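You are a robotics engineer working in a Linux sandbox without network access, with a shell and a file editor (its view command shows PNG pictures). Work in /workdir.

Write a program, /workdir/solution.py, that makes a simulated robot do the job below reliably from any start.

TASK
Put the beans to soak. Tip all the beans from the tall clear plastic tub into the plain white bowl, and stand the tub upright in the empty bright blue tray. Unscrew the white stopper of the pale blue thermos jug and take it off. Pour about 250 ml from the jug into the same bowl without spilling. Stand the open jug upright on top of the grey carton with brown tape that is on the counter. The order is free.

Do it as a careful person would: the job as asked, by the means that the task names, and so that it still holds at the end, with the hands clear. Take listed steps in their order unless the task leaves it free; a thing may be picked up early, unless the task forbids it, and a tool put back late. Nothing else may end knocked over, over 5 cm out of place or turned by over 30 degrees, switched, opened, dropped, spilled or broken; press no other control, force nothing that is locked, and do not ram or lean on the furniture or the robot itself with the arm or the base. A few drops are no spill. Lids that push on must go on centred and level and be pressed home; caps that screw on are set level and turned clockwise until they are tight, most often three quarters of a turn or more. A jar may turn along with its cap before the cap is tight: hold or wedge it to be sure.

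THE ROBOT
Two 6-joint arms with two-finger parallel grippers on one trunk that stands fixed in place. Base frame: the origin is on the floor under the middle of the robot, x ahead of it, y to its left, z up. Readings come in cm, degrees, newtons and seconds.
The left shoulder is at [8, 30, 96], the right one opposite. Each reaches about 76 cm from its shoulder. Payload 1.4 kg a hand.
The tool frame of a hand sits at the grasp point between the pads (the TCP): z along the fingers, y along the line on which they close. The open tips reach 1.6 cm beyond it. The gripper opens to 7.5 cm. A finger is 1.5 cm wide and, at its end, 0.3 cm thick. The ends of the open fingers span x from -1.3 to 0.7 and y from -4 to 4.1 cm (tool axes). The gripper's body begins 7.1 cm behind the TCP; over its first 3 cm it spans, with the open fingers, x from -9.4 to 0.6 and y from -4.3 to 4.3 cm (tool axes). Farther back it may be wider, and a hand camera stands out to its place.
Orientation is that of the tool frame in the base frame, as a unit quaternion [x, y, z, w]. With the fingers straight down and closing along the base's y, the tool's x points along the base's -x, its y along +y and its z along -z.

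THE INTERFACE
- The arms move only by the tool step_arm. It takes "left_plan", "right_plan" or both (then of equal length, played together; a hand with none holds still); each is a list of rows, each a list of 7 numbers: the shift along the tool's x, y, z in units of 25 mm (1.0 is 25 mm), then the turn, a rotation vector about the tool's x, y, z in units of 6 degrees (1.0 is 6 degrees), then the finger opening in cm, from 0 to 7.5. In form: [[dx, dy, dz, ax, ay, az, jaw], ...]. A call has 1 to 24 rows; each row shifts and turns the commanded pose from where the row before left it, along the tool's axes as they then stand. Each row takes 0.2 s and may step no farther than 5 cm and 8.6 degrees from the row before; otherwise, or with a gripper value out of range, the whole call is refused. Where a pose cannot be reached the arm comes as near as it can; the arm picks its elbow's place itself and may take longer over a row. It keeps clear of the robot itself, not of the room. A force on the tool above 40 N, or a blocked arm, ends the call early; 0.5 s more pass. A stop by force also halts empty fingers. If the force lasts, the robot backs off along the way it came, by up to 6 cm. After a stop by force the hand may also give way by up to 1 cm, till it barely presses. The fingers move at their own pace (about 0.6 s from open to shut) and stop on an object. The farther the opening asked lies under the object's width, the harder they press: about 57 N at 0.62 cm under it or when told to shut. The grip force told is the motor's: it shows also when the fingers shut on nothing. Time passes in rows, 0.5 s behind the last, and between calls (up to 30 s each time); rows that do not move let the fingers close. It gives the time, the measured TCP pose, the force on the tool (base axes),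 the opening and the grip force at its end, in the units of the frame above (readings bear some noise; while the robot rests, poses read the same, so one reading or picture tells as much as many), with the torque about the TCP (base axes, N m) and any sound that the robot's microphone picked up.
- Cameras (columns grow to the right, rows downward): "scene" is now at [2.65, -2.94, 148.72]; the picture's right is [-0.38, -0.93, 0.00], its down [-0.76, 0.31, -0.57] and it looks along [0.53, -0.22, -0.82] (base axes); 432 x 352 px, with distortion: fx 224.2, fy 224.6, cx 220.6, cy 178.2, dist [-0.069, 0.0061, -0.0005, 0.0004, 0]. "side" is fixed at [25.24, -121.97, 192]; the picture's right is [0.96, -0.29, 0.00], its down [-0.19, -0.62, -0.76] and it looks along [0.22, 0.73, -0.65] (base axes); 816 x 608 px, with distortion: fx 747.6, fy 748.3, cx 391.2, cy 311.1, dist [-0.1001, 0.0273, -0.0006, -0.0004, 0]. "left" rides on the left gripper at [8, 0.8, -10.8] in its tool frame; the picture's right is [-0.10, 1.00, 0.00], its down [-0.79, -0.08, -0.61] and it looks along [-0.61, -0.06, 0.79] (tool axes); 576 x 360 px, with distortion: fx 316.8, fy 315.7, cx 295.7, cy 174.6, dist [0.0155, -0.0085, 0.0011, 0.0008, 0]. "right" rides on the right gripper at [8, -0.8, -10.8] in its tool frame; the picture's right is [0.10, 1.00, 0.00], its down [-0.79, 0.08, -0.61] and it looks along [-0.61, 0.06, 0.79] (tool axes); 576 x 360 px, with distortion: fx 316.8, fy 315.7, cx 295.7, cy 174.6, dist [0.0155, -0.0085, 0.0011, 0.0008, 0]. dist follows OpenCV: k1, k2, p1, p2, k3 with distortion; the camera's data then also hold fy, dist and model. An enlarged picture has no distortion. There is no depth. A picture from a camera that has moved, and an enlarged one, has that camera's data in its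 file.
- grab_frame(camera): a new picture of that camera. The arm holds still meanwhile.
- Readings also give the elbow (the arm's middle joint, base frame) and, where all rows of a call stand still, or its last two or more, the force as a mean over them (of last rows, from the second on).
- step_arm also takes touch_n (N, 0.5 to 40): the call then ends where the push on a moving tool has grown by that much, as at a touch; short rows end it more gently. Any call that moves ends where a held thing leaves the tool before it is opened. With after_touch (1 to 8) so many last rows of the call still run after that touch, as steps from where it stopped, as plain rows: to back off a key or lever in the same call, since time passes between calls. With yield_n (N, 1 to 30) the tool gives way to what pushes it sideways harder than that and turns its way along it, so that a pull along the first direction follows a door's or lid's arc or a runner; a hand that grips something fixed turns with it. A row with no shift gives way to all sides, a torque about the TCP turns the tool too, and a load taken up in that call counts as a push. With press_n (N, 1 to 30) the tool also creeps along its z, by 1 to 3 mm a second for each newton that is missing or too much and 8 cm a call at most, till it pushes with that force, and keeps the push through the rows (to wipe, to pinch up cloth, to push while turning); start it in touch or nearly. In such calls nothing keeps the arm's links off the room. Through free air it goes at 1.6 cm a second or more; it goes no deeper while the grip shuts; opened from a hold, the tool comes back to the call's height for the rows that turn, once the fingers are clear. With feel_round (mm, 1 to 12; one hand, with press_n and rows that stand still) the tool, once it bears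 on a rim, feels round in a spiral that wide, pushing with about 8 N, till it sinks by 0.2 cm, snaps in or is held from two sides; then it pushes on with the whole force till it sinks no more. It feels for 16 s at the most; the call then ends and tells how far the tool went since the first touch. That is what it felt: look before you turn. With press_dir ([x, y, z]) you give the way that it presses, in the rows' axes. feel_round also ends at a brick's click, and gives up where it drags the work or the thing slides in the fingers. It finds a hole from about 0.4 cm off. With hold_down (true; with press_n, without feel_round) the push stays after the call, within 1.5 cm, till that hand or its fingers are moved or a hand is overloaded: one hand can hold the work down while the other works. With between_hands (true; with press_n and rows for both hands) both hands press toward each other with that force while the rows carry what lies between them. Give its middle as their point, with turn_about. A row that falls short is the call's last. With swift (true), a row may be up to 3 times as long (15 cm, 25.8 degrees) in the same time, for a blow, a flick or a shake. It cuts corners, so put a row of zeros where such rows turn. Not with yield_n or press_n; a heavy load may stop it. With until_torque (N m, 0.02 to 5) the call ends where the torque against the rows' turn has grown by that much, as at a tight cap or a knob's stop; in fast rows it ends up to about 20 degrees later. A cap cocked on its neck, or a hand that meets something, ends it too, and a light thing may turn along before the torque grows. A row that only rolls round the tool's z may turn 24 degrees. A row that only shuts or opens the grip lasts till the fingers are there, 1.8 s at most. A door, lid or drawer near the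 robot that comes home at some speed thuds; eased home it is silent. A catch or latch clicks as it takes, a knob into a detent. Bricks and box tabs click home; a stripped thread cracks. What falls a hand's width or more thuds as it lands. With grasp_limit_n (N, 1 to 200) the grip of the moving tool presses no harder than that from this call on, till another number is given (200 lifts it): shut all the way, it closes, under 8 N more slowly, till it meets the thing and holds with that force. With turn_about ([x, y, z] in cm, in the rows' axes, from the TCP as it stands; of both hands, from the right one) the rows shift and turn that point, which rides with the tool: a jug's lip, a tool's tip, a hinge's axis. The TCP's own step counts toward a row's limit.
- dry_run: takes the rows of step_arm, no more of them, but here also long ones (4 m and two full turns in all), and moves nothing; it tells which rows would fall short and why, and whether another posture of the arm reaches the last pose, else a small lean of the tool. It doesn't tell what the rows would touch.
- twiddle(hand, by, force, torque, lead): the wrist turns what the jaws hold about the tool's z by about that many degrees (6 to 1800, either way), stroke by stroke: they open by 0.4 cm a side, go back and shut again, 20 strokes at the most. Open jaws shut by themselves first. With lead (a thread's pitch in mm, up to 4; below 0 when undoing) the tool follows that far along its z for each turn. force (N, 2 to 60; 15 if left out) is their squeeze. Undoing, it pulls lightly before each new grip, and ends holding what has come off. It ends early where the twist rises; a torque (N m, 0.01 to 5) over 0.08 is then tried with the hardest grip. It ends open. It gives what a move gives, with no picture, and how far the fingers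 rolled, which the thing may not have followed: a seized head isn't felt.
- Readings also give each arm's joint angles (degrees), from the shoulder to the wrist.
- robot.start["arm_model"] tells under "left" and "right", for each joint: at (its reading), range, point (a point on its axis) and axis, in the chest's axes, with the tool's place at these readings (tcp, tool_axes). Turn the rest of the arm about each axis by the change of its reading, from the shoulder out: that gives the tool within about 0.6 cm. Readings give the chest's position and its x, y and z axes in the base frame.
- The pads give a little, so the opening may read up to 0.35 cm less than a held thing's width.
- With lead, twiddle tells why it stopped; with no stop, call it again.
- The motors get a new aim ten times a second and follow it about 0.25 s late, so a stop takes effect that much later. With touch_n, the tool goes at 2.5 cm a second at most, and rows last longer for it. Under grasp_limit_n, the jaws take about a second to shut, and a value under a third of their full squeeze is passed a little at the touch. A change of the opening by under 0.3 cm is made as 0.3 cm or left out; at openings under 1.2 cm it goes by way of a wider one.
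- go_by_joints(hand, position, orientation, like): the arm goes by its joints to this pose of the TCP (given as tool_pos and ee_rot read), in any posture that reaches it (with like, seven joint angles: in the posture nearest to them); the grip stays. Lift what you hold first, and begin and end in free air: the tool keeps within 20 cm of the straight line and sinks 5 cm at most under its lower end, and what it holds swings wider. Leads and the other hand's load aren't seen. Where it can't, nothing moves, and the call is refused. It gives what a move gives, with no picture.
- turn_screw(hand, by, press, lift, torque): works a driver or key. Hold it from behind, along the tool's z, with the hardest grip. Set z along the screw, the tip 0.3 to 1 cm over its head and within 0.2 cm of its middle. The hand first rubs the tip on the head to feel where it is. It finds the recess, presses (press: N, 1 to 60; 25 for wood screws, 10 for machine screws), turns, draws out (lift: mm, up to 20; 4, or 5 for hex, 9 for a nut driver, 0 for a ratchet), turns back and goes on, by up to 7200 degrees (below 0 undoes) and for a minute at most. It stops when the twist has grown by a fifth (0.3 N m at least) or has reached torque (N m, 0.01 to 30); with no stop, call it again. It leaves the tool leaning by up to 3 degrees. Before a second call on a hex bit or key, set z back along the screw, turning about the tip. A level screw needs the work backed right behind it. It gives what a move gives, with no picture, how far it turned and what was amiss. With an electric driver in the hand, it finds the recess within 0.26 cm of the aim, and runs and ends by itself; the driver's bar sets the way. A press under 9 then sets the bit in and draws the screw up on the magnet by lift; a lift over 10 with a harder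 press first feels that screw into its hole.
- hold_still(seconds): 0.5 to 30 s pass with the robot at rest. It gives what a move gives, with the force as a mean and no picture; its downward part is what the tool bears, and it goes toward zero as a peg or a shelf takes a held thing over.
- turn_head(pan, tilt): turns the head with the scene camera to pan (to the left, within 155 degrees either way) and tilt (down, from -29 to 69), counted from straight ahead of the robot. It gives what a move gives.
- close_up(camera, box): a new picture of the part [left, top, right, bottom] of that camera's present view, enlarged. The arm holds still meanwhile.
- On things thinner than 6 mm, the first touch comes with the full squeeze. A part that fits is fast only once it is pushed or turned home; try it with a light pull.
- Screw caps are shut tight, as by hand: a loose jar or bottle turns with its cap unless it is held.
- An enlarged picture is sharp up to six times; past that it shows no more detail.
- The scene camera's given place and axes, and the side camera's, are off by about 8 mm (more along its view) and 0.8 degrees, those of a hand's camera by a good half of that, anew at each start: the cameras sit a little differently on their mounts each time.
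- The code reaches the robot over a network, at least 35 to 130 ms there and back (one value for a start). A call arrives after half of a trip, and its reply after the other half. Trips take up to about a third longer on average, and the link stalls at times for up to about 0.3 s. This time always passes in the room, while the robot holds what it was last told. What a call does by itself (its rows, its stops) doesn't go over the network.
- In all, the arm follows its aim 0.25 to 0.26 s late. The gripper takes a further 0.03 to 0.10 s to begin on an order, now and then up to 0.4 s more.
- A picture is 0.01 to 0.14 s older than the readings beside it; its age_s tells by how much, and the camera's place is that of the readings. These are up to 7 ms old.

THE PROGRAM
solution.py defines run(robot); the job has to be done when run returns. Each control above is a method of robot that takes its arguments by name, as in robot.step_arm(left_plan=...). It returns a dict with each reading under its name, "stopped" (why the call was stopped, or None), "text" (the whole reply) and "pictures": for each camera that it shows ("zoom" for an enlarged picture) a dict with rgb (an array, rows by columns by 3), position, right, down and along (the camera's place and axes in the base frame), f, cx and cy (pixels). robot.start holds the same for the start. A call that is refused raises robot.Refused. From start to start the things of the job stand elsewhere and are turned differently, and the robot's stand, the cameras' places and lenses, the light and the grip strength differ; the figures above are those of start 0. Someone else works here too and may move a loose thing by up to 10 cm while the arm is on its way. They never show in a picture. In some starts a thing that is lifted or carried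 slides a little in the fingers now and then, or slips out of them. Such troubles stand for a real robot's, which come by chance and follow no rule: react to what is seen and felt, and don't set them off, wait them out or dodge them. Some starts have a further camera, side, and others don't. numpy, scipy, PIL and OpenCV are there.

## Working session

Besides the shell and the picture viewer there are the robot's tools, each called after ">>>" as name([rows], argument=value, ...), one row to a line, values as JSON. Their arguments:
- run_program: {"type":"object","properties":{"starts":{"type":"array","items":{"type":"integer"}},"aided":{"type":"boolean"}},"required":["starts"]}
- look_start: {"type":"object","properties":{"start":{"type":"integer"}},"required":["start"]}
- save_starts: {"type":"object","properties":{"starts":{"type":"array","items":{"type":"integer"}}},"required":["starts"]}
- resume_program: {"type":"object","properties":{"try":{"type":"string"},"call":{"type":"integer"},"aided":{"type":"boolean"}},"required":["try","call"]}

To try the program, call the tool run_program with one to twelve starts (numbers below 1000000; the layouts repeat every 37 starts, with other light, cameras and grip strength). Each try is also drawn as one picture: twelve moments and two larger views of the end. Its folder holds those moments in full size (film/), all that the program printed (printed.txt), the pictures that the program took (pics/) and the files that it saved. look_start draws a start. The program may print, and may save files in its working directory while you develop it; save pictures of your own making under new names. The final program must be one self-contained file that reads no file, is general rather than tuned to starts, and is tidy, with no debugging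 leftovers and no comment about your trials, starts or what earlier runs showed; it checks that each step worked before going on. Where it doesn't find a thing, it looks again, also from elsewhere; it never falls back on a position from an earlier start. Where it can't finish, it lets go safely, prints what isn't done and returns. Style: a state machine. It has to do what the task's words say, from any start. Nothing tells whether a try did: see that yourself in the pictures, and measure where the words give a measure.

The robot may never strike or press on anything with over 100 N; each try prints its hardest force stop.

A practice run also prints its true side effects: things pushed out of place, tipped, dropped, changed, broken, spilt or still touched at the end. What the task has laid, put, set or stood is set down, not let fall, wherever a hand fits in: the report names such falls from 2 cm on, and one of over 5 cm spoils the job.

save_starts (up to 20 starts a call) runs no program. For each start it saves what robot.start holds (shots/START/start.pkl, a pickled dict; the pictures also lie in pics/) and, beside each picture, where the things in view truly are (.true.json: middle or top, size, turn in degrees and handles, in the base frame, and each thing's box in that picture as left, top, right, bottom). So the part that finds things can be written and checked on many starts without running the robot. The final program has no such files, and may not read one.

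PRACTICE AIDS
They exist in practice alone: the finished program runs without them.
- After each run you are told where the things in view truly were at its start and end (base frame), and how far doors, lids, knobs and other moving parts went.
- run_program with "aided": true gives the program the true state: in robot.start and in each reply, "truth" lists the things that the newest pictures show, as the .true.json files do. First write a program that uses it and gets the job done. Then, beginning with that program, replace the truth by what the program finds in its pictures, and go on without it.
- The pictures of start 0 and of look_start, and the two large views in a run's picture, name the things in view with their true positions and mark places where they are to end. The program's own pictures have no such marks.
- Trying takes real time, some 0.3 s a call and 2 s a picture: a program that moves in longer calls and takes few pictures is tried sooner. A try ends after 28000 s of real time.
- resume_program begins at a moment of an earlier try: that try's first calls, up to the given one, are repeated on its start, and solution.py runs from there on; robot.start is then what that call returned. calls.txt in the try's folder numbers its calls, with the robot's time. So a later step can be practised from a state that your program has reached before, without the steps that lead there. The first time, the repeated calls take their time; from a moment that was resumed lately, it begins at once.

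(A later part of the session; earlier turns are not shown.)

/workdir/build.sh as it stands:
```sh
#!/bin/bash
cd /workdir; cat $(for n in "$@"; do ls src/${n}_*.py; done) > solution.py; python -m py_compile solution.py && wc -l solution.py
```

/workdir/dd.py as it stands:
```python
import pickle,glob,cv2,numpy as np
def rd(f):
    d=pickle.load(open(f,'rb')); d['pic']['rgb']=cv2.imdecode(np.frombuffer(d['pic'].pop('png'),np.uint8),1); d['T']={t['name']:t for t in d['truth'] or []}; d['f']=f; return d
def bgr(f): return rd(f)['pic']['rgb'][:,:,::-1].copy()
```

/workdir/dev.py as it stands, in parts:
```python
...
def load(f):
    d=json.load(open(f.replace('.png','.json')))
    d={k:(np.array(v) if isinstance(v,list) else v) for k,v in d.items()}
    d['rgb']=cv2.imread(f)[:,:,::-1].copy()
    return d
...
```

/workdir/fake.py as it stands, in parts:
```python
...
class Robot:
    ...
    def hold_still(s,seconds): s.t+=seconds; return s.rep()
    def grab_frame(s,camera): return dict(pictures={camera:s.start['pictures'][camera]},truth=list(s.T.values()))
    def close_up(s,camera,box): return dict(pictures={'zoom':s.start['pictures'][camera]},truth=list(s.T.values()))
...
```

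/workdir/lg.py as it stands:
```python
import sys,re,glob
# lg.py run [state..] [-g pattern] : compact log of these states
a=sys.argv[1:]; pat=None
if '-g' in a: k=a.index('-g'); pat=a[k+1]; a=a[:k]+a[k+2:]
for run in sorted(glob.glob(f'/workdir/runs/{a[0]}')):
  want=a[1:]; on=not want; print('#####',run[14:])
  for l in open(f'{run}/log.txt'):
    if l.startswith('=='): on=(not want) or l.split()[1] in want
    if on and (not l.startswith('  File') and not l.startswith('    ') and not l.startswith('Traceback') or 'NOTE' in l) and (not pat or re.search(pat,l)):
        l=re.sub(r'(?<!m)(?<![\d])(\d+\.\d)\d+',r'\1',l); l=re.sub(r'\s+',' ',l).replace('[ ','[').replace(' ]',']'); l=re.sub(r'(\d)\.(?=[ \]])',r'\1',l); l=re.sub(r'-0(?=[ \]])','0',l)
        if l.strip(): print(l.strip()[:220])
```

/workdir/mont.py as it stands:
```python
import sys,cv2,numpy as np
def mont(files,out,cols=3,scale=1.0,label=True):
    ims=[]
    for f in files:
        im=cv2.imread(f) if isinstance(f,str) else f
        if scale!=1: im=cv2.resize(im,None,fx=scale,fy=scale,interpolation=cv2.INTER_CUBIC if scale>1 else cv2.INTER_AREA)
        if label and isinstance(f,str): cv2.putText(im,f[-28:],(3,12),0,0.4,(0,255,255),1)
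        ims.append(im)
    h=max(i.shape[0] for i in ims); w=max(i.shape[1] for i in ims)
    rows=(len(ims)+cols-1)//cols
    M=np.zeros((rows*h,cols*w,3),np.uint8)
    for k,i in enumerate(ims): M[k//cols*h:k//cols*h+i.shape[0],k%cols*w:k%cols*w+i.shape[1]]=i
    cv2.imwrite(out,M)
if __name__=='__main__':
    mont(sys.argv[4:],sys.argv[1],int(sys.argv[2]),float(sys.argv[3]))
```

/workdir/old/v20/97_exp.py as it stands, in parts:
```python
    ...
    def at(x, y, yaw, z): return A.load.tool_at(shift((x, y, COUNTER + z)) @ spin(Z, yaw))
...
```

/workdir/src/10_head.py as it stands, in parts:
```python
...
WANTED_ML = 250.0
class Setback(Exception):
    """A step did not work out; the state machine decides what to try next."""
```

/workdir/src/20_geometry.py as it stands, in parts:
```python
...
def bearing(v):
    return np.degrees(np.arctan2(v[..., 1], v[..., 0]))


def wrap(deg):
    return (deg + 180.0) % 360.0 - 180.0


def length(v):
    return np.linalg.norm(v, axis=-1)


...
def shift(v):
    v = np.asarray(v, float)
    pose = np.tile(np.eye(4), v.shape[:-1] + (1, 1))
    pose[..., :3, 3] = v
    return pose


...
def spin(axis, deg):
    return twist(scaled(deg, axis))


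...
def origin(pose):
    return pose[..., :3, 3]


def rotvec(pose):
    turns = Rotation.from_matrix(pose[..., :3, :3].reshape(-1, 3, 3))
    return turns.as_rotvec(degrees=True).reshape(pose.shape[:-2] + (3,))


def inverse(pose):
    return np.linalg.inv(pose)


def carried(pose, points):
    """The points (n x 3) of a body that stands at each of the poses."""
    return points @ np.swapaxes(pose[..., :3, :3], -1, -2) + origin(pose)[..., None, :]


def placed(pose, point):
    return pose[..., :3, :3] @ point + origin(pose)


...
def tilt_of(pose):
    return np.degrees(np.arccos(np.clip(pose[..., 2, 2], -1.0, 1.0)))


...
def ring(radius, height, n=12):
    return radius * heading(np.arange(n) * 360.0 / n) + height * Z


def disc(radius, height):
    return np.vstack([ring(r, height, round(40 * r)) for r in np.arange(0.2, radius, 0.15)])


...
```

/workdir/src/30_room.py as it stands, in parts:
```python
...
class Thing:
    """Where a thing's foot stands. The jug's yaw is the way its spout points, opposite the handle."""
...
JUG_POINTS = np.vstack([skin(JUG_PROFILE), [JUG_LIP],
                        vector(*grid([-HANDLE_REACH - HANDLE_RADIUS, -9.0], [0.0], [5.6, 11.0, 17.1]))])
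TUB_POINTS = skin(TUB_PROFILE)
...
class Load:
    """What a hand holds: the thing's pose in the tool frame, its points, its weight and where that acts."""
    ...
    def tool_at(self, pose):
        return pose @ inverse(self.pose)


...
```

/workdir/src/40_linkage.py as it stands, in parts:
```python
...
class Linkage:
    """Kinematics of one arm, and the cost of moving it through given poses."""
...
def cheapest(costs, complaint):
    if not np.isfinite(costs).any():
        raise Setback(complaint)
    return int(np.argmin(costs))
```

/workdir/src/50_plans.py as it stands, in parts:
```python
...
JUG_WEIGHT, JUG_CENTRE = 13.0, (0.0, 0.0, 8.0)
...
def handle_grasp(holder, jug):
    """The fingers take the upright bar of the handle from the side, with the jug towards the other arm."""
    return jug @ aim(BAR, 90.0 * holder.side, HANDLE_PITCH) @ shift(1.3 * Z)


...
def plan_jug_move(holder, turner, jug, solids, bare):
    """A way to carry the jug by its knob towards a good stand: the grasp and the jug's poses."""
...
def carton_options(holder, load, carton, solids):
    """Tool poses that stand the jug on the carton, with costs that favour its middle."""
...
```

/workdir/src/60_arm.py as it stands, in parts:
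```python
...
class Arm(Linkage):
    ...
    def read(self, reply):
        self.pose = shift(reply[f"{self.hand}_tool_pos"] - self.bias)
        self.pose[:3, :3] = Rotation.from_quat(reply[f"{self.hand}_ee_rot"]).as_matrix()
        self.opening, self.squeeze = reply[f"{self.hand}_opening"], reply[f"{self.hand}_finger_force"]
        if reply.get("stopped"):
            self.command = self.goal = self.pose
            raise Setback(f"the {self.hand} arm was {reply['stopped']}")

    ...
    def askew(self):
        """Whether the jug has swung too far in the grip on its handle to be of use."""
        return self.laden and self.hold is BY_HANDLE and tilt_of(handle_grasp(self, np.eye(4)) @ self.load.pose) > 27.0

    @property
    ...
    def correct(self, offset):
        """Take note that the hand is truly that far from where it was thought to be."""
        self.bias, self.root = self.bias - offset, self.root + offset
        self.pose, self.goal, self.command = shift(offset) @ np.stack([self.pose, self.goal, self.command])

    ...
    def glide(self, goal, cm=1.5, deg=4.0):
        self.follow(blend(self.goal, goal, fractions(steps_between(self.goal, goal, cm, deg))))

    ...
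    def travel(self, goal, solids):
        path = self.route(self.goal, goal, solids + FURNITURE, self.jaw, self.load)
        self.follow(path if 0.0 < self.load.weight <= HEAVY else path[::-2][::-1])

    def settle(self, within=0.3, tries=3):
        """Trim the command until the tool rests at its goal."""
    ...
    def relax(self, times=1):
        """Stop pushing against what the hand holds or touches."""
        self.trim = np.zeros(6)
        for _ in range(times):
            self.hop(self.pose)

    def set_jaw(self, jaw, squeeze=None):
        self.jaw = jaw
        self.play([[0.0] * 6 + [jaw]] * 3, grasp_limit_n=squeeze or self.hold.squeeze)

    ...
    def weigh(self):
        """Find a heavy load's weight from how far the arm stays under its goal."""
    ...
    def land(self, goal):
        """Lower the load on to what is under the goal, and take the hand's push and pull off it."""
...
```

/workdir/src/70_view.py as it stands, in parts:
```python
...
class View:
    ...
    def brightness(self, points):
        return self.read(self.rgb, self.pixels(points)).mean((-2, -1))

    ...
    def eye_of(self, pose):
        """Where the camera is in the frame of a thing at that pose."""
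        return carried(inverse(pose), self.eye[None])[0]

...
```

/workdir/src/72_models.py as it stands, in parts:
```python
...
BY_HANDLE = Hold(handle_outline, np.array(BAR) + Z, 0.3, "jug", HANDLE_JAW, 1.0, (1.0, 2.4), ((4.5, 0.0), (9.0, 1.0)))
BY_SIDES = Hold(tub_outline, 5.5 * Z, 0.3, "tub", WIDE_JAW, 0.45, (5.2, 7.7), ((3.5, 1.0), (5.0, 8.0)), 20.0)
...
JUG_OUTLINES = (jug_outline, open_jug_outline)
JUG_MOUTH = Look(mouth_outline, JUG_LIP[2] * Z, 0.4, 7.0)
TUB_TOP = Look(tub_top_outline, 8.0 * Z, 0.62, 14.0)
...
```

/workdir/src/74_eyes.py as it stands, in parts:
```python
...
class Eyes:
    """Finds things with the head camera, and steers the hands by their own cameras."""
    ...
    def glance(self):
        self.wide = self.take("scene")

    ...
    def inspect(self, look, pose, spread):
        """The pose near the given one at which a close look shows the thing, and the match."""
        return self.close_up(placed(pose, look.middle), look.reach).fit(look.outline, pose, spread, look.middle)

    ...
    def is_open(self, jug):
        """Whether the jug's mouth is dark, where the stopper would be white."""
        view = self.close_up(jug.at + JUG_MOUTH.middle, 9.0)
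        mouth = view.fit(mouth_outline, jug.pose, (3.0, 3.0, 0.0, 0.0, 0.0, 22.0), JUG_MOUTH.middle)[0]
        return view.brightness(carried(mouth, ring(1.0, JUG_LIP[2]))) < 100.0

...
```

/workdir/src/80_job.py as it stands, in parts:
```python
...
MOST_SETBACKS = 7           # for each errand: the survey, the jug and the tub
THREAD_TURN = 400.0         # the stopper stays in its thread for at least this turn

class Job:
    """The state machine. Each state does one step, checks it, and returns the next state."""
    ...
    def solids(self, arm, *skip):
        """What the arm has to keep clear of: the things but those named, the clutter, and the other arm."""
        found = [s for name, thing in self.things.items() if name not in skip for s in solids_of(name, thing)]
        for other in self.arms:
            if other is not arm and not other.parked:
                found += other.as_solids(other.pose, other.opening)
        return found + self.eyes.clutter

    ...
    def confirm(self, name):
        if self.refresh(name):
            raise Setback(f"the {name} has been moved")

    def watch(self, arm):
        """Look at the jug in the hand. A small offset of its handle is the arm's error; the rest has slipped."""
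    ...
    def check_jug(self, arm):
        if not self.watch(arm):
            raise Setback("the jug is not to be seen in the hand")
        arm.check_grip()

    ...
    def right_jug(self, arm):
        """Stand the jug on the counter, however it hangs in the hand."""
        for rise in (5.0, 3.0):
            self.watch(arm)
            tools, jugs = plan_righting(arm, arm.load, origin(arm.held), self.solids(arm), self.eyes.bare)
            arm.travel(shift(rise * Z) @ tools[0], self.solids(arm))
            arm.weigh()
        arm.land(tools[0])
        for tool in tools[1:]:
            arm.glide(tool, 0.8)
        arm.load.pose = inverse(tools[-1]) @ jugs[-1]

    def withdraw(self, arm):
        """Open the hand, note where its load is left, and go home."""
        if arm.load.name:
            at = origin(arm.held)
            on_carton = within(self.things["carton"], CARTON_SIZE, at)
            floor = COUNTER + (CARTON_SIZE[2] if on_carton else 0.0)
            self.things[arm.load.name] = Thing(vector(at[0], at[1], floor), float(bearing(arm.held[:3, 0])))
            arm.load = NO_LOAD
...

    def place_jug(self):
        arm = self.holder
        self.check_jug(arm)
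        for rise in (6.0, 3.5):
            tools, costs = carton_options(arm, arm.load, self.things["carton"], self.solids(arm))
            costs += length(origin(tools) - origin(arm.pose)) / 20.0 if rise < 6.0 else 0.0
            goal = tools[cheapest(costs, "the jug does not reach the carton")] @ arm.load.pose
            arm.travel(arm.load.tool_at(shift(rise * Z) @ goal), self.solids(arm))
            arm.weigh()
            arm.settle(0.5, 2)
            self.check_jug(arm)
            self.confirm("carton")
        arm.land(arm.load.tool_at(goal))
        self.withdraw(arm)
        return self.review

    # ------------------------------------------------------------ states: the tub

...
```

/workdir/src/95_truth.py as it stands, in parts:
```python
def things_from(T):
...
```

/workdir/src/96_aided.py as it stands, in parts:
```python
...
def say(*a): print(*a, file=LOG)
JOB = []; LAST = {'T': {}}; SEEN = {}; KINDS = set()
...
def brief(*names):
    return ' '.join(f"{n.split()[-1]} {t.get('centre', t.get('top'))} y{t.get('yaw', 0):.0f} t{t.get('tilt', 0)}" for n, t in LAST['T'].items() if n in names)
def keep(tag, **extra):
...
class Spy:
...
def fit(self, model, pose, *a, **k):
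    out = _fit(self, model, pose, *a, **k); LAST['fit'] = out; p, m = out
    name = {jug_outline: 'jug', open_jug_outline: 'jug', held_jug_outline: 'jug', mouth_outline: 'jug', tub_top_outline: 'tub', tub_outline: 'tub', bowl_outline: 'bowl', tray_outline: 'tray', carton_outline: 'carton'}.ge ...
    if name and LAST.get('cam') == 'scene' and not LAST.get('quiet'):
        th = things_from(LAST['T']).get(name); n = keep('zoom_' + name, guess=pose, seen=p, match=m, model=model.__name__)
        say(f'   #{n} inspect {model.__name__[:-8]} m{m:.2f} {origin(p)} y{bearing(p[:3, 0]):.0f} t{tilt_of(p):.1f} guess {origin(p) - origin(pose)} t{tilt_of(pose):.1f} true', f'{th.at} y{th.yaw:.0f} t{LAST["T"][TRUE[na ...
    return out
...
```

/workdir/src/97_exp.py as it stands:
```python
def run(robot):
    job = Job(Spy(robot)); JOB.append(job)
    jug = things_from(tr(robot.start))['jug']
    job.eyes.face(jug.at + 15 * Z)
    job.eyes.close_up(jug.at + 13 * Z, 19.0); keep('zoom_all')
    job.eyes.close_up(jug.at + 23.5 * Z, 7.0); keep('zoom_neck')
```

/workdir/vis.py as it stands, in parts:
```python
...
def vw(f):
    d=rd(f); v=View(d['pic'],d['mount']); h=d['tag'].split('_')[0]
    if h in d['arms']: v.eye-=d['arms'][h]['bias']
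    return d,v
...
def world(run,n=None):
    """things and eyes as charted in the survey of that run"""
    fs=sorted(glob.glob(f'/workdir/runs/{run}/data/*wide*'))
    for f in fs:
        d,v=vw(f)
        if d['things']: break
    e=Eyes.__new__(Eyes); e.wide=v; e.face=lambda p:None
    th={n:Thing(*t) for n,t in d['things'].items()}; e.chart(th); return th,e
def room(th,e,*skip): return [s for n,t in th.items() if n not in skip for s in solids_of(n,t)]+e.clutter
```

```bash
cd /workdir; python - <<'E'
J='src/80_job.py'
s=open(J).read()
a=s.index('    def place_jug(self):'); b=s.index('        arm.land(arm.load.tool_at(goal))\n        self.withdraw(arm)\n        return self.review\n\n    # ---',a)
s=s[:a]+'''    def place_jug(self):
        arm = self.holder
        self.check_jug(arm)
        for rise in (6.0, 4.0):
            tools, costs = carton_options(arm, arm.load, self.things["carton"], self.solids(arm))
            costs += length(origin(tools) - origin(arm.pose)) / 50.0
            goal = tools[cheapest(costs, "the jug does not reach the carton")] @ arm.load.pose
            arm.travel(arm.load.tool_at(shift(rise * Z) @ goal), self.solids(arm))
            arm.weigh()
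            arm.settle(0.5, 2)
            self.check_jug(arm)
        self.confirm("carton")
'''+s[b:]
open(J,'w').write(s)
E
cat > /tmp/d.py <<'E'
exec(open('/workdir/vis.py').read())
e=Eyes.__new__(Eyes)
print('spout yaw')
for f in sorted(glob.glob('/workdir/runs/025_*/data/*zoom_neck*')):
    d,v=vw(f); j=things_from(d['T'])['jug']; out=[]
    e.wide=v; e.close_up=lambda p,r:v
    for dy in (-18,0,18):
        pose=j.pose@spin(Z,dy); p,m=e.inspect(JUG_MOUTH,pose,(1.8,1.8,1.8,2,2,22)); out.append((round(float(wrap(bearing(p[:3,0])-j.yaw))),round(m,2)))
    print(f[14:26],round(bearing(v.eye_of(j.pose))),out)
print('is_open')
for run in sorted(glob.glob('/workdir/runs/020_*')):
    out=[]
    for f in sorted(glob.glob(run+'/data/*is_open*')):
        d,v=vw(f); jug=Thing(*d['things']['jug']); mouth,m=v.fit(mouth_outline,jug.pose,(3,3,0,0,0,22),JUG_MOUTH.middle)
        st=d['T'].get('thermos stopper'); on=bool(st) and length((np.array(st['centre'])-jug.at)[:2])<6
        out.append('%s m%.2f b%.0f'%('ON' if on else 'off',m,v.brightness(carried(mouth,ring(1.0,24.2)))))
    print(run[18:],out)
print('beans')
for run in sorted(glob.glob('/workdir/runs/020_*')):
    out=[]
    for f in sorted(glob.glob(run+'/data/*beans_in_bowl*'))[:1]+sorted(glob.glob(run+'/data/*water_in*'))[-1:]:
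        d,v=vw(f); foot=origin(d['seen']); floor=v.brightness(foot+disc(4.0,3.5)[:,None]); out.append(round(float(np.mean(floor<0.5*v.brightness(foot+ring(8.3,7.4,36)))),2))
    print(run[18:],out,end='; ')
print('\nknob & held')
for run in sorted(glob.glob('/workdir/runs/020_*'))[::2]:
    out=[]
    for f in sorted(glob.glob(run+'/data/*_knob*'))[:12:4]:
        d,v=vw(f); p,m=v.fit(top_outline,d['guess'],(3,3,3,8,8,6),24*Z); out.append('%.2f>%.2f d%.1f'%(d['match'],m,length(placed(p,24*Z)-placed(d['seen'],24*Z))))
    for f in sorted(glob.glob(run+'/data/*zoom_jug*')):
        d=rd(f)
        if d['model']=='held_jug_outline' and len(out)<7:
            d,v=vw(f); p,m=v.fit(held_jug_outline,d['guess'],(3,3,3,10,10,6),13*Z); out.append('H%.2f>%.2f'%(d['match'],m))
    print(run[18:],out)
th,e=world('020_start21'); L,R=Linkage('left'),Linkage('right'); t=time.time()
g,path=plan_jug_move(L,R,th['jug'],room(th,e,'jug'),e.bare); print(th['jug'],origin(path[-1]),bearing(path[-1][:3,0]),time.time()-t)
E
python /tmp/d.py
```

```text
spout yaw
025_start16/ 12 [(-1, 0.86), (0, 0.87), (0, 0.87)]
025_start2/d -18 [(-1, 0.85), (-1, 0.85), (-1, 0.84)]
025_start29/ -7 [(-6, 0.68), (0, 0.9), (0, 0.9)]
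025_start36/ -22 [(-1, 0.88), (0, 0.88), (-1, 0.88)]
025_start39/ -18 [(0, 0.84), (-1, 0.84), (-1, 0.86)]
025_start53/ 12 [(1, 0.87), (0, 0.87), (1, 0.87)]
025_start66/ -7 [(-1, 0.91), (-1, 0.91), (-1, 0.91)]
025_start7/d -158 [(3, 0.86), (2, 0.86), (24, 0.85)]
is_open
start0 ['off m0.77 b193', 'off m0.83 b202', 'off m0.84 b37', 'off m0.87 b22']
start1 ['off m0.81 b20', 'off m0.82 b21']
start11 ['off m0.83 b23', 'off m0.80 b22']
start14 ['off m0.82 b187', 'off m0.83 b186', 'off m0.83 b21', 'off m0.86 b24']
start2 ['off m0.84 b19', 'off m0.87 b16']
start21 ['ON m0.87 b127', 'ON m0.88 b127', 'ON m0.87 b127', 'ON m0.87 b128', 'ON m0.88 b128', 'ON m0.88 b127', 'ON m0.88 b128']
start29 ['off m0.84 b175', 'off m0.85 b174', 'off m0.88 b27', 'off m0.82 b21']
start3 ['off m0.80 b196', 'off m0.79 b200', 'off m0.82 b18', 'off m0.82 b18', 'off m0.82 b21']
start4 ['off m0.83 b25', 'off m0.83 b22']
start5 ['off m0.86 b178', 'off m0.86 b21', 'off m0.87 b17']
start7 ['off m0.80 b188', 'off m0.56 b26', 'off m0.81 b24']
start8 ['off m0.82 b201', 'off m0.87 b25', 'off m0.83 b18']
beans
start0 [0.84, 0.0]; start1 [0.97, 0.0]; start11 [0.52, 0.0]; start14 [0.94, 0.0]; start2 [0.92, 0.0]; start21 [0.66]; start29 [0.96, 0.0]; start3 [0.0]; start4 [0.91, 0.0]; start5 [0.79, 0.0]; start7 [0.85]; start8 [0.97, 0.0]; 
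knob & held
start0 ['0.61>0.59 d0.0', '0.64>0.62 d0.4', '0.62>0.61 d0.0', 'H0.75>0.76', 'H0.70>0.80', 'H0.59>0.59', 'H0.61>0.61']
start11 ['0.60>0.60 d0.6', '0.45>0.43 d0.2', '0.42>0.40 d0.0', 'H0.70>0.70', 'H0.64>0.67', 'H0.70>0.71', 'H0.72>0.73']
start2 ['0.65>0.64 d0.0', '0.50>0.52 d0.1', '0.46>0.47 d0.4', 'H0.83>0.83', 'H0.58>0.57', 'H0.70>0.68', 'H0.74>0.74']
start29 ['0.53>0.53 d0.3', '0.50>0.49 d0.0', '0.50>0.49 d0.1', 'H0.79>0.78', 'H0.58>0.61', 'H0.73>0.75', 'H0.69>0.69']
start4 ['0.53>0.53 d0.0', '0.44>0.44 d0.0', '0.43>0.43 d0.0', 'H0.79>0.79', 'H0.60>0.59', 'H0.69>0.68', 'H0.72>0.73']
start7 ['0.64>0.64 d0.0', '0.52>0.50 d0.2', '0.41>0.40 d0.0', 'H0.71>0.70']
Thing(at=array([43.98, 51.62, 85.  ]), yaw=112.27402852324674) [36.   25.62 85.  ] 3.2301021052570467 0.12382030487060547
```

```bash
cd /workdir; sed -i 's/ring(1.0, JUG_LIP\[2\]))) < 100.0/ring(1.0, JUG_LIP[2]))) < 75.0/' src/74_eyes.py; sed -i 's/JUG_MOUTH = Look(mouth_outline, JUG_LIP\[2\] \* Z, 0.4, 7.0)/JUG_MOUTH = Look(mouth_outline, JUG_LIP[2] * Z, 0.6, 7.0)/' src/72_models.py
cat > mkexp.py <<'E'
"""mkexp.py run picture_no state [extra python]: writes src/97_exp.py, which rebuilds the job's state from that picture's data"""
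import sys,glob,pickle,numpy as np
run,n,state=sys.argv[1],int(sys.argv[2]),sys.argv[3]; extra=sys.argv[4] if len(sys.argv)>4 else 'pass'
fs=sorted(glob.glob(f'runs/{run}/data/*')); L=lambda f:pickle.load(open(f,'rb'))
d=L([f for f in fs if int(f.split('/')[-1][:3])==n][0])
mounts={}
for cam,key in(('left','_left_'),('right','_right_'),('scene','_zoom_')):
    g=[f for f in fs if key in f.split('/')[-1]]
    if g: mounts[cam]=np.round(L(g[-1])['mount'],5).tolist()
ST=dict(mounts=mounts,clutter=np.round(d['clutter'],2).tolist(),things={k:(np.round(t[0],2).tolist(),round(t[1],1)) for k,t in d['things'].items()},
        arms={h:dict(bias=np.round(a['bias'],2).tolist(),load=np.round(a['load'],5).tolist(),weight=float(a['weight'])) for h,a in d['arms'].items()})
open('src/97_exp.py','w').write(f'''ST={ST!r}
def run(robot):
    spy = Spy(robot)
    robot.start['pictures'] = robot.grab_frame(camera='scene')['pictures']
    r = robot.hold_still(seconds=0.5)
    for k in r:
        if k != 'pictures': robot.start[k] = r[k]
    job = Job(spy); JOB.append(job); job.holder, job.turner = job.arms
    for arm in job.arms:
        a = ST['arms'][arm.hand]; arm.correct(-np.array(a['bias']))
        if a['weight'] > 4:
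            arm.jaw = 0.0; arm.hold = BY_HANDLE; arm.load = Load('jug', np.array(a['load']), JUG_POINTS, a['weight'], JUG_CENTRE); arm.source = arm.held
            job.holder = arm; job.errand = 'jug'; job.done['stopper'] = True; arm.goal = shift(0.4 * Z) @ arm.pose
        elif a['weight'] > 0:
            arm.jaw = 0.0; arm.hold = BY_SIDES; arm.load = Load('tub', np.array(a['load']), TUB_POINTS, a['weight'], (0., 0., 3.)); arm.source = arm.held
            job.tipper = arm; job.errand = 'tub'; job.done.update(stopper=True, water=True, jug=True)
    job.turner = [a for a in job.arms if a is not job.holder][0]
    job.things = {{n: Thing(np.array(t[0]), t[1]) for n, t in ST['things'].items()}}
    job.eyes.clutter = ST['clutter']; job.eyes.mounts.update({{k: np.array(v) for k, v in ST['mounts'].items()}}); job.eyes.glance()
    job.eyes.bare = lambda at, r: at[:, 0] > 34
    {extra}
    job.unfold = job.{state}
    try: job.run(); say('== end', LAST.get('n'), 't%.0f' % LAST.get('t', 0), job.done)
    except Exception:
        say(traceback.format_exc()); print(traceback.format_exc()[-300:])
''')
E
python lg.py 020_start14 lift_jug pour_water | head -22 | tail -14
```

```text
#123 inspect carton m0.49 [75.6 39.9 82.9] y55 t3.3 guess [-1.1 -5.3 -2.1] t0.0 true [70.9 38.1 85] y57 t0
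#124 inspect carton m0.47 [68.2 34.7 88.5] y55 t2.9 guess [0.6 4.5 3.5] t0.0 true [70.9 38.1 85] y57 t0
[379 381] l lift at [51.7 27.5 95.6] err [-0.6 0.1 -2.3] [1 3 0] W 10.0 op 1.4
[381 383] l weigh at [52.2 27.5 97.5] err [0 0.1 -0.4] [0 1 1] W 14.4 op 1.4
#125 inspect jug m0.79 [46.2 18 87.6] y-115 t2.4 guess [0.4 0.1 -0.1] t1.1 true [44.7 18 87.3] y-117 t1
== pour_water 382 t383 real 1477
#126 inspect bowl m0.97 [43.8 -7.8 84.7] y169 t1.2 guess [0.3 -0.1 -0.3] t0.0 true [42.8 -7.5 85] y-153 t0
#128 inspect bowl m0.97 [43.9 -7.9 84.6] y173 t1.4 guess [0.4 -0.2 -0.4] t0.0 true [42.8 -7.5 85] y-153 t0
#129 inspect bowl m0.22 [39 -9.9 88.6] y158 t1.5 guess [3 3.7 3.6] t0.0 true [42.8 -7.5 85] y-153 t0
#130 inspect bowl m0.21 [43.7 -4.4 86.9] y179 t1.3 guess [-2.8 -4.2 1.9] t0.0 true [42.8 -7.5 85] y-153 t0
[400 397] l travel at [64.3 -0.9 116.8] err [-0.8 0.5 0.7] [-1 3 0] W 14.4 op 1.5
[402 398] l settle at [65 -1.4 115.7] err [-0.2 0 -0.4] [0 2 0] W 14.4 op 1.5
#131 inspect jug m0.33 [68.5 0.3 100] y-162 t56.2 guess [1.6 -0.8 -0.9] t58.6 true [65.2 -6.6 95.3] y-71 t68
#132 inspect jug m0.31 [72.6 1.9 96.5] y-162 t55.5 guess [5.8 0.8 -4.4] t58.6 true [65.1 -6.7 95.3] y-72 t68Traceback (most recent call last):
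  File "/workdir/lg.py", line 11, in <module>
    if l.strip(): print(l.strip()[:220])
                  ~~~~~^^^^^^^^^^^^^^^^^
BrokenPipeError: [Errno 32] Broken pipe
```

```bash
cd /workdir; python mkexp.py 020_start14 126 pour_water "job.take_tub = lambda: None" && ./build.sh 10 20 30 40 50 60 70 72 74 80 95 96 97
```

```text
1982 solution.py
```

>>> resume_program(try="020_start14", call=387, aided=true)

```text
start 14: the program ran to its end; ended at 606 s after 230 calls; force stops 0; side effects: thermos tipped; spilled 37 ml or g; spilled 8 ml, which were soaked up; something was spilt; picture: runs/026_start14/film.png
truly, at the start (base frame, cm): bean tub middle [37.0, -28.8, 90.5], turned 117.0 degrees; noodle bowl middle [42.8, -7.5, 89.2], turned -153.0 degrees; blue tray top [79.4, -7.9, 85.3], turned -171.0 degrees; thermos jug middle [44.3, 18.2, 97.1], turned -135.0 degrees; spare straw carton middle [70.9, 38.1, 89.5], turned 57.0 degrees; kettle switch middle [61.6, -40.2, 88.8], turned to 0.0 degrees (shut 0.0, open 14.0); tool drawer middle [50.6, -33.8, 70.4], slid to 0.0 (shut 0.0, open 33.0); kettle base middle [72.6, -38.3, 86.1], turned -110.0 degrees; kettle middle [71.5, -41.3, 96.4], turned -110.0 degrees; thermos stopper middle [46.4, 20.3, 109.3], turned -135.0 degrees; stock drawer middle [50.6, 22.7, 70.4], slid to 0.0 (shut 0.0, open 33.0); kettle lid middle [72.5, -38.7, 106.5], turned to -0.0 degrees (shut 0.0, open 82.0); blue tray middle [79.4, -7.9, 88.7], turned -171.0 degrees
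truly, at the end (base frame, cm): bean tub middle [37.0, -28.8, 90.5], turned 117.0 degrees; noodle bowl middle [42.8, -7.5, 89.2], turned -153.0 degrees; blue tray top [79.4, -7.9, 85.3], turned -171.0 degrees; thermos jug middle [39.3, 70.6, 90.0], turned 155.0 degrees; spare straw carton middle [70.9, 38.1, 89.5], turned 57.0 degrees; thermos stopper middle [39.5, -50.7, 87.3], turned -163.0 degrees
truly, parts that move: kettle switch turns from 0 (shut) to 14 (open) degrees: 0 at the start, 0 to 0 on the way, 0 at the end; tool drawer slides from 0 (shut) to 330 (open) mm: 0 at the start, 0 to 0 on the way, 0 at the end; stock drawer slides from 0 (shut) to 330 (open) mm: 0 at the start, 0 to 0 on the way, 0 at the end; kettle lid turns from 0 (shut) to 82 (open) degrees: -0 at the start, -0 to -0 on the way, -0 at the end; spray bottle trigger turns from 0 (shut) to 20 (open) degrees: -0 at the start, -0 to -0 on the way, -0 at the end; add key slides from 0 (shut) to 2 (open) mm: -0 at the start, -0 to -0 on the way, -0 at the end; clear key slides from 0 (shut) to 2 (open) mm: -0 at the start, -0 to -0 on the way, -0 at the end; three key slides from 0 (shut) to 2 (open) mm: -0 at the start, -0 to -0 on the way, -0 at the end
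pour_water: the jug slips in the fingers
The bowl holds 250 ml.
place_jug: the left hand has no good grip
review: the jug is not to be seen
review: the jug is not to be seen
review: the jug is not to be seen
review: the jug is not to be seen
review: the jug is not to be seen
review: the jug is not to be seen
Not done: the jug does not stand on the carton
Not done: the beans are not all in the bowl
Not done: the tub does not stand in the tray
```

```bash
cd /workdir; python lg.py 026_start14 | grep -v "water_in" | head -90 | cut -c1-170
```

```text
##### 026_start14
== pour_water 1 t0 real 5
#2 inspect held_jug m0.78 [46.3 18 87.5] y-118 t2.0 guess [0.1 0 -0.2] t2.5 true [44.7 18 87.3] y-117 t1
#3 inspect bowl m0.97 [43.9 -7.9 84.6] y169 t1.4 guess [0.4 -0.2 -0.4] t0.0 true [42.8 -7.5 85] y-153 t0
[4 388] l travel at [52.7 27 103] err [0.2 -0.3 1.3] [-2 -2 -1] W 14.4 op 3.7 F 34
!! SETBACK pour_water Setback('the jug slips in the fingers')
== recover 4 t388 real 14
== pour_water 6 t391 real 32
#4 inspect held_jug m0.29 [48.2 17.1 91.5] y-116 t5.6 guess [2.5 -0.4 -0.3] t1.3 true [52.3 17.2 88.2] y-76 t22
#5 inspect held_jug m0.70 [48.5 18.5 88.6] y-65 t23.6 guess [-2 -2 2.2] t26.4 true [52.3 17.2 88.2] y-76 t22
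#6 inspect held_jug m0.71 [48.4 18.3 89.1] y-102 t21.6 guess [1.3 0.8 -2.5] t13.9 true [52.3 17.2 88.2] y-76 t22
#7 inspect held_jug m0.63 [50.6 18.7 88.7] y-86 t16.2 guess [-2 2.2 -0.4] t1.5 true [52.3 17.2 88.2] y-76 t22
#8 inspect held_jug m0.29 [49 16.8 94.2] y-100 t16.0 guess [-1.7 1.3 1.2] t11.2 true [52.3 17.2 88.2] y-76 t22
#9 inspect held_jug m0.46 [48.7 18.7 88.2] y-45 t36.6 guess [-3.1 -4.8 0.8] t38.9 true [52.3 17.2 88.2] y-76 t22
#10 inspect bowl m0.97 [43.8 -7.8 84.7] y169 t1.2 guess [0.3 -0.1 -0.3] t0.0 true [42.8 -7.5 85] y-153 t0
[21 406] l travel at [53 11.8 112.9] err [-0.6 0.1 1] [-2 0 0] W 14.4 op 1.5 F 50
[22 407] l settle at [53.4 11.6 111.8] err [-0.1 0 -0.1] [0 0 0] W 14.4 op 1.5 F 50
#11 inspect held_jug m0.63 [55.1 15.9 97.1] y-115 t61.6 guess [1 0.6 0] t59.8 true [49.9 5 94] y-90 t63
#12 inspect bowl m0.94 [43.8 -7.8 84.7] y170 t1.1 guess [0.3 -0.1 -0.3] t0.0 true [42.8 -7.5 85] y-153 t0
#13 inspect bowl m0.87 [43.5 -7.7 85] y169 t0.0 guess [0 0 0] t0.0 true [42.8 -7.5 85] y-153 t0
[27 410] l follow at [53.7 10.6 110.3] err [0.7 -0.2 -0.3] [0 1 0] W 14.4 op 1.5 F 50
[29 411] l follow at [53.1 9.6 110.4] err [0.5 -0.1 -1.2] [1 1 0] W 14.4 op 1.5 F 50
[31 412] l follow at [52.7 8.5 111.9] err [0.6 -0.2 -0.6] [1 0 0] W 14.4 op 1.5 F 50
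#17 inspect held_jug m0.64 [54.2 17 101.2] y-92 t82.8 guess [-1.3 0.2 1.8] t80.4 true [49.8 4.2 93.2] y-65 t81
[34 414] l follow at [52.1 7.9 113.1] err [0 0 0.4] [0 -1 0] W 14.4 op 1.5 F 50
[36 416] l follow at [51.9 7.7 113.3] err [0.1 0.2 0.4] [1 -1 0] W 14.4 op 1.5 F 50
[38 417] l follow at [51.8 7.3 113.4] err [0.1 0.1 0.3] [1 -1 0] W 14.4 op 1.5 F 50
[40 418] l follow at [51.6 7 113.5] err [0.1 0.1 0.3] [1 -1 0] W 14.4 op 1.5 F 50
[42 420] l follow at [51.5 6.8 113.6] err [0.1 0.2 0.3] [1 -1 0] W 14.4 op 1.5 F 49
[44 421] l follow at [51.4 6.4 113.7] err [0.1 0.1 0.3] [1 -1 -1] W 14.4 op 1.5 F 50
[46 422] l follow at [51.2 6.1 114] err [0.1 0.1 0.5] [1 -1 -1] W 14.4 op 1.5 F 50
[48 423] l follow at [51.1 5.8 114.1] err [0.1 0.1 0.5] [1 -1 -1] W 14.3 op 1.5 F 50
[50 424] l follow at [51 5.5 114.3] err [0.1 0.1 0.6] [1 -1 -1] W 14.0 op 1.5 F 50
[52 426] l follow at [50.9 5.3 114.3] err [0.1 0.1 0.6] [1 -1 0] W 13.7 op 1.5 F 50
[54 427] l follow at [50.8 5 114.6] err [0.1 0.1 0.7] [1 -2 0] W 13.4 op 1.5 F 50
[56 428] l follow at [50.7 5 114.6] err [0.2 0.1 0.7] [1 -1 -1] W 12.9 op 1.5 F 50
[58 429] l follow at [50.7 4.8 114.7] err [0.1 0.1 0.7] [1 -2 -1] W 12.5 op 1.5 F 50
[60 430] l follow at [50.7 4.8 114.7] err [0.2 0.1 0.7] [1 -2 -1] W 12.3 op 1.5 F 50
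[62 432] l hop at [51.8 6 113.8] err [0.4 -0.5 0.5] [1 -2 -1] W 12.1 op 1.5 F 51
[63 433] l hop at [52.6 7.7 112.6] err [0.5 -0.4 0] [1 -1 -1] W 12.1 op 1.5 F 50
[64 434] l hop at [53.3 9.2 111.7] err [0.5 -0.3 0.2] [1 -1 -1] W 12.1 op 1.5 F 50
[65 434] l hop at [53.8 10.3 110.5] err [0.5 -0.3 0.2] [1 -1 -1] W 12.1 op 1.5 F 50
[66 435] l hop at [54.1 11.2 110] err [0.4 -0.3 0.5] [1 -1 0] W 12.1 op 1.5 F 50
== place_jug 68 t439 real 869
#34 inspect held_jug m0.66 [55.3 14 94.6] y-114 t57.1 guess [0.5 -1.2 -1.1] t60.8 true [49.2 4.2 91.6] y-104 t58
[83 453] l travel at [66.9 46.6 113] err [0 -0.3 2.7] [2 -3 0] W 12.1 op 1.5 F 50
[85 454] l weigh at [67.1 46.8 111.1] err [0.2 -0.1 0.8] [2 -1 0] W 9.7 op 1.5 F 50
[86 455] l settle at [67 46.9 110.2] err [0.2 0 -0.1] [1 0 0] W 9.7 op 1.5 F 50
#35 inspect held_jug m0.66 [67.5 37.3 98.2] y-51 t15.5 guess [-4.8 -0.6 -1.6] t0.7 true [69.5 37.3 98] y-55 t17
!! SETBACK place_jug Setback('the left hand has no good grip')
== recover 87 t455 real 910
== let_go 89 t458 real 913
#36 inspect held_jug m0.67 [67.2 37.2 98.2] y-47 t16.3 guess [-0.3 -0.2 0] t15.5 true [69.4 37.4 97.9] y-55 t17
[99 467] l travel at [50.9 59.6 103.3] err [-0.2 0 -2.4] [-3 3 0] W 9.7 op 1.5 F 50
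[102 470] l weigh at [51.5 59.9 105] err [0.4 0.2 -0.7] [-1 0 1] W 13.0 op 1.5 F 50
#37 inspect held_jug m0.54 [53.2 52.9 91.8] y-29 t41.7 guess [0.2 3.1 -2] t41.5 true [60.1 57.9 89.9] y-16 t44
#39 inspect held_jug m0.59 [53.7 54.3 92.6] y-3 t48.6 guess [0.5 -2 0] t53.3 true [60.1 57.9 89.9] y-16 t44
#40 inspect held_jug m0.46 [43 46 108.3] y-60 t84.4 guess [1.3 0.8 -1.4] t78.3 true [60.1 57.9 89.9] y-16 t44
#41 inspect held_jug m0.51 [55.3 55.6 90.5] y-16 t31.0 guess [-3.1 0.5 -0.3] t15.9 true [60.1 57.9 89.9] y-16 t44
#42 inspect held_jug m0.60 [53.2 54 92.1] y-18 t41.4 guess [-0.9 0.9 0] t40.8 true [60.1 57.9 89.9] y-16 t44
#43 inspect held_jug m0.58 [52.9 53.8 92.3] y-2 t42.0 guess [-2.5 -3.5 3.2] t28.3 true [60.1 57.9 89.9] y-16 t44
[112 480] l travel at [52.6 61.2 108] err [0.5 -0.1 2.6] [2 -3 0] W 13.0 op 1.5 F 50
[114 482] l weigh at [52.4 61.3 105.8] err [0.2 0 0.4] [0 -1 0] W 9.8 op 1.5 F 50
[127 493] l land at [52.3 61.6 102.5] err [0 0 0] [0 0 0] W 0.0 op 1.5 F 50
NOTE 128 step_arm left joints allow a turn about the tool's z of: [110.0, -120.0]
[128 494] l glide at [50.8 61 102.8] err [0.6 0.3 1] [1 -2 1] W 0.0 op 1.5 F 50
[129 495] l glide at [49.3 60.6 103] err [1 0.4 2] [2 -3 0] W 0.0 op 1.5 F 50
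[130 496] l glide at [47.6 60.1 103.1] err [1.1 0.5 3] [3 -5 0] W 0.0 op 1.5 F 50
[131 498] l glide at [46.2 59.8 103] err [1.3 0.7 4.2] [4 -6 0] W 0.0 op 1.5 F 50
[132 499] l glide at [44.7 59.7 102.8] err [1.3 1 5.3] [6 -7 0] W 0.0 op 1.5 F 50
[133 500] l glide at [43.4 59.8 102.4] err [1.4 1.5 6.5] [8 -9 0] W 0.0 op 1.5 F 50
[134 501] l relax at [43.4 59.8 102.7] err [0 0 0.3] [0 0 0] W 0.0 op 1.5 F 50
[135 502] l release at [43.4 59.9 102.7] err [0 0.1 0.2] [0 0 0] W 0.0 op 5.0 F 0
[136 504] l glide at [39.3 58.9 102.3] err [0.2 0.1 -0.1] [0 0 0] W 0.0 op 5.0 F 0
[137 506] l glide at [35 57.9 103.6] err [0.3 0.2 0.1] [0 0 0] W 0.0 op 5.0 F 0
[138 508] l travel at [15.2 61.9 111.8] err [0.2 -0.1 -0.2] [0 0 0] W 0.0 op 5.0 F 0
[139 509] l hop at [15.1 62 112] err [0.1 0 0] [-1 0 0] W 0.0 op 5.0 F 0
== review 139 t509 real 1168
#45 inspect open_jug m0.27 [36.7 67 85.9] y-5 t0.4 guess [-3.3 3 0.3] t0.4 true [42 69.3 77.9] y-25 t90
#47 inspect open_jug m0.27 [39.6 62.1 87.8] y4 t0.6 guess [-0.6 -1.9 2.3] t1.6 true [42 69.3 77.9] y-25 t90
#49 inspect open_jug m0.29 [38 60.8 89.8] y5 t1.4 guess [-1.1 -1.4 2.5] t0.4 true [42 69.3 77.9] y-25 t90
#51 inspect open_jug m0.30 [38.8 60.6 88.5] y-78 t0.7 guess [-0.4 -0.7 1] t0.9 true [42 69.3 77.9] y-25 t90
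#52 inspect open_jug m0.31 [38.5 60.5 88.6] y-110 t1.1 guess [-0.6 -0.6 0.8] t0.7 true [42 69.3 77.9] y-25 t90
!! SETBACK review Setback('the jug is not to be seen')
== recover 151 t518 real 1252
== let_go 153 t523 real 1259
== review 153 t523 real 1259
#54 inspect open_jug m0.30 [38.7 60.5 88.6] y-78 t0.7 guess [-0.4 -0.5 0.8] t1.1 true [42 69.3 77.9] y-25 t90
#55 inspect open_jug m0.28 [38.6 60.2 89] y-78 t0.3 guess [-0.5 -0.9 1.1] t0.9 true [42 69.3 77.9] y-25 t90
#57 inspect open_jug m0.30 [39.7 62.2 87.6] y3 t1.3 guess [-0.8 -2.4 3.1] t0.8 true [42 69.3 77.9] y-25 t90
```

View /workdir/runs/026_start14/film.png

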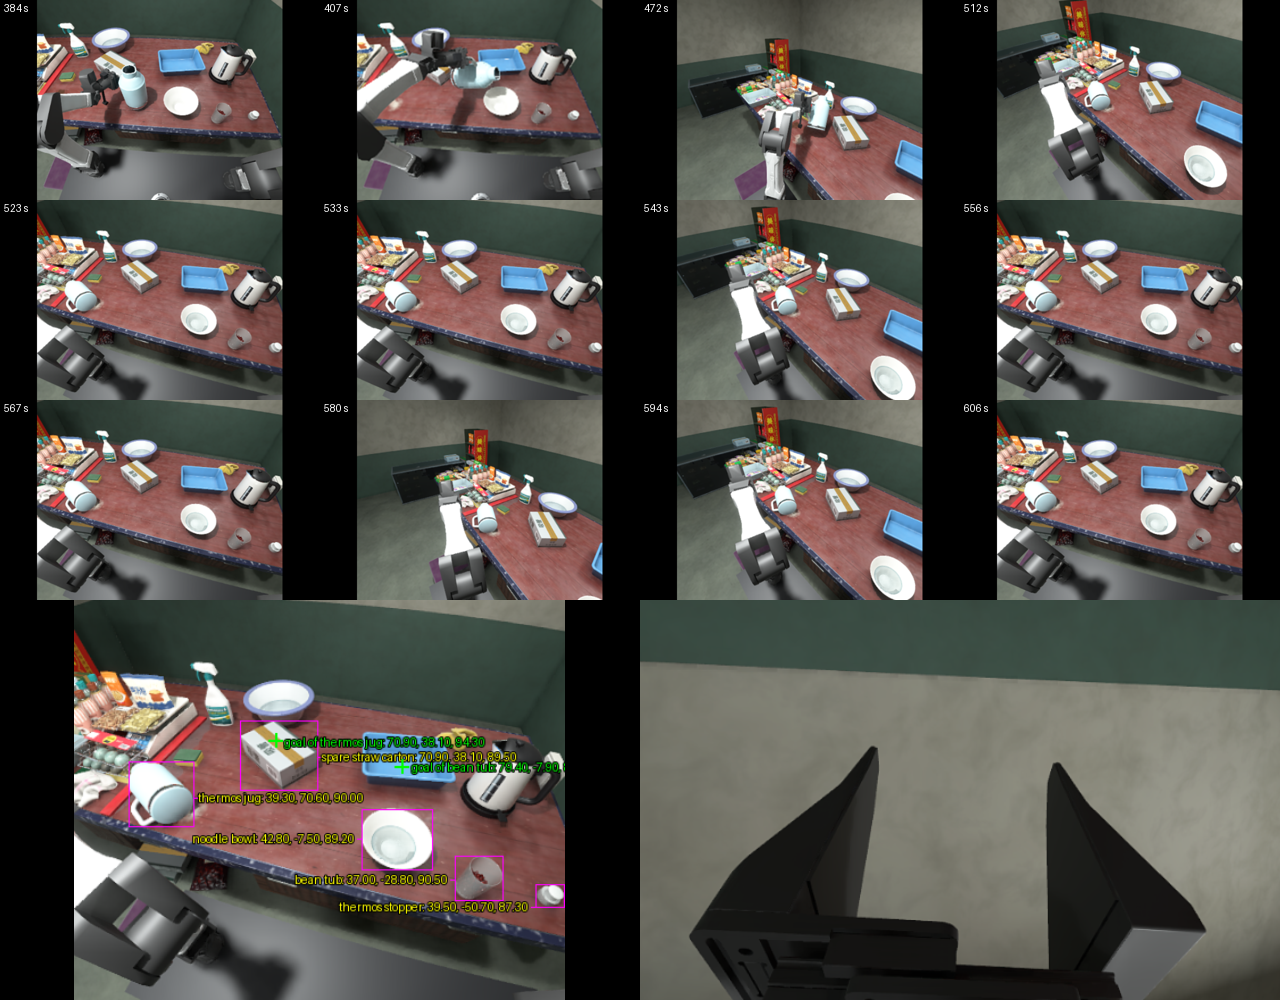

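```bash
cd /workdir; python - <<'E'
def sub(path, old, new, count=1):
    s=open(path).read(); assert old in s, (path, old[:60]); open(path,'w').write(s.replace(old,new,count))
J='src/80_job.py'
sub(J,'''        arm.land(tools[0])
        for tool in tools[1:]:
            arm.glide(tool, 0.8)
        arm.load.pose = inverse(tools[-1]) @ jugs[-1]
''','''        arm.land(tools[0])
        arm.set_jaw(0.0, HINGE_SQUEEZE)
        for tool, jug in zip(tools[1:], jugs[1:]):
            arm.glide(tool, 0.8)
            arm.load.pose = inverse(tool) @ jug
            EXP(self, arm)
        arm.relax()
        arm.set_jaw(0.0)
        if self.watch(arm) and tilt_of(arm.held) > 15.0:
            arm.load.weight = JUG_WEIGHT - WANTED_ML / 200.0
            raise Setback("the jug does not come upright")
''')
sub(J,'''THREAD_TURN = 400.0 ''','''HINGE_SQUEEZE = 8.0         # so light that the jug's handle can turn between the fingers
THREAD_TURN = 400.0 ''')
A='src/60_arm.py'
sub(A,'''        return self.laden and self.hold is BY_HANDLE and tilt_of(handle_grasp(self, np.eye(4)) @ self.load.pose) > 27.0
''','''        swung = length(rotvec(handle_grasp(self, np.eye(4)) @ self.load.pose))
        return self.laden and self.hold is BY_HANDLE and swung > 27.0
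''')
E
cat > /tmp/e.py <<'E'
exec(open('/workdir/vis.py').read())
for run in sorted(glob.glob('/workdir/runs/020_*')):
    out=[]
    for f in sorted(glob.glob(run+'/data/*zoom_jug*')):
        d=rd(f)
        if d['model']!='held_jug_outline' or d['match']<0.42: continue
        h=max(d['arms'],key=lambda h:d['arms'][h]['weight']); a=d['arms'][h]
        r=rotvec(handle_grasp(Linkage(h),np.eye(4))@inverse(a['pose'])@d['seen']); out.append(str(np.round(r).astype(int)))
    print(run[18:],' '.join(out[:6]))
E
python /tmp/e.py
python mkexp.py 020_start14 126 pour_water "job.take_tub = lambda: None; job.meter = lambda *a: 1/0"; cat >> src/97_exp.py <<'E'
def EXP(job, arm):
    job.eyes.close_up(origin(arm.pose), 26.0); say('   #%d' % keep('zoom_hop', guess=arm.held), 'want', round(float(tilt_of(arm.held))), brief('thermos jug'))
E
./build.sh 10 20 30 40 50 60 70 72 74 80 95 96 97
```

```text
start0 [0 2 0] [ 5 -2  0] [13  1  1] [13  1  2]
start1 [0 0 1] [ 0 -1  1] [-2 -1  0] [-3 -1  1]
start11 [0 0 3] [-3 -3  4] [-10  -3   2] [-10  -3   5]
start14 [ 2 -1  4] [-2 -5  3]
start2 [1 3 1] [3 0 1] [-8  1  0] [-8  1  1]
start21 
start29 [ 6 -1  4] [ 9 -3  4] [11 -4  1] [13 -4 -1]
start3 [1 4 4] [2 0 4] [-5  1  2] [-2  1  1]
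start4 [1 1 2] [ 3 -3  1] [-1 -2  0] [-2 -2 -1]
start5 [-1  0  2] [ 0 -1  2] [-3 -2  4] [-4 -2  5]
start7 [ -3  -2 -67]
start8 [-3 -2  4] [-5 -6  3] [-3  0  3] [-4  0  4]
1993 solution.py
```

>>> resume_program(try="020_start14", call=387, aided=true)

```text
start 14: the program ran to its end; ended at 402 s after 24 calls; force stops 0; side effects: thermos tipped; thermos is still touched; picture: runs/027_start14/film.png
truly, at the start (base frame, cm): bean tub middle [37.0, -28.8, 90.5], turned 117.0 degrees; noodle bowl middle [42.8, -7.5, 89.2], turned -153.0 degrees; blue tray top [79.4, -7.9, 85.3], turned -171.0 degrees; thermos jug middle [44.3, 18.2, 97.1], turned -135.0 degrees; spare straw carton middle [70.9, 38.1, 89.5], turned 57.0 degrees; kettle switch middle [61.6, -40.2, 88.8], turned to 0.0 degrees (shut 0.0, open 14.0); tool drawer middle [50.6, -33.8, 70.4], slid to 0.0 (shut 0.0, open 33.0); kettle base middle [72.6, -38.3, 86.1], turned -110.0 degrees; kettle middle [71.5, -41.3, 96.4], turned -110.0 degrees; thermos stopper middle [46.4, 20.3, 109.3], turned -135.0 degrees; stock drawer middle [50.6, 22.7, 70.4], slid to 0.0 (shut 0.0, open 33.0); kettle lid middle [72.5, -38.7, 106.5], turned to -0.0 degrees (shut 0.0, open 82.0); blue tray middle [79.4, -7.9, 88.7], turned -171.0 degrees
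truly, at the end (base frame, cm): bean tub middle [37.0, -28.8, 90.5], turned 117.0 degrees; noodle bowl middle [42.8, -7.5, 89.2], turned -153.0 degrees; blue tray top [79.4, -7.9, 85.3], turned -171.0 degrees; thermos jug middle [49.6, 8.0, 105.3], turned 91.0 degrees; spare straw carton middle [70.9, 38.1, 89.5], turned 57.0 degrees; thermos stopper middle [39.5, -50.7, 87.3], turned -163.0 degrees; blue tray middle [79.4, -7.9, 88.7], turned -171.0 degrees; stock drawer middle [50.6, 22.7, 70.4], slid to 0.0 (shut 0.0, open 33.0)
truly, parts that move: kettle switch turns from 0 (shut) to 14 (open) degrees: 0 at the start, 0 to 0 on the way, 0 at the end; tool drawer slides from 0 (shut) to 330 (open) mm: 0 at the start, 0 to 0 on the way, 0 at the end; stock drawer slides from 0 (shut) to 330 (open) mm: 0 at the start, 0 to 0 on the way, 0 at the end; kettle lid turns from 0 (shut) to 82 (open) degrees: -0 at the start, -0 to -0 on the way, -0 at the end
pour_water: the jug slips in the fingers
- bowl.at) @ jugs)
    ~~~~~~~~~~^^^^^^^^^^^^^^^^^^^^^^^^^^^^^^^^^^^^^^^^^^^^^^^^^^^^^^^^^^^^^^^^^
  File "solution.py", line 1987, in <lambda>
    job.take_tub = lambda: None; job.meter = lambda *a: 1/0
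                                                        ~^~
ZeroDivisionError: division by zero
```

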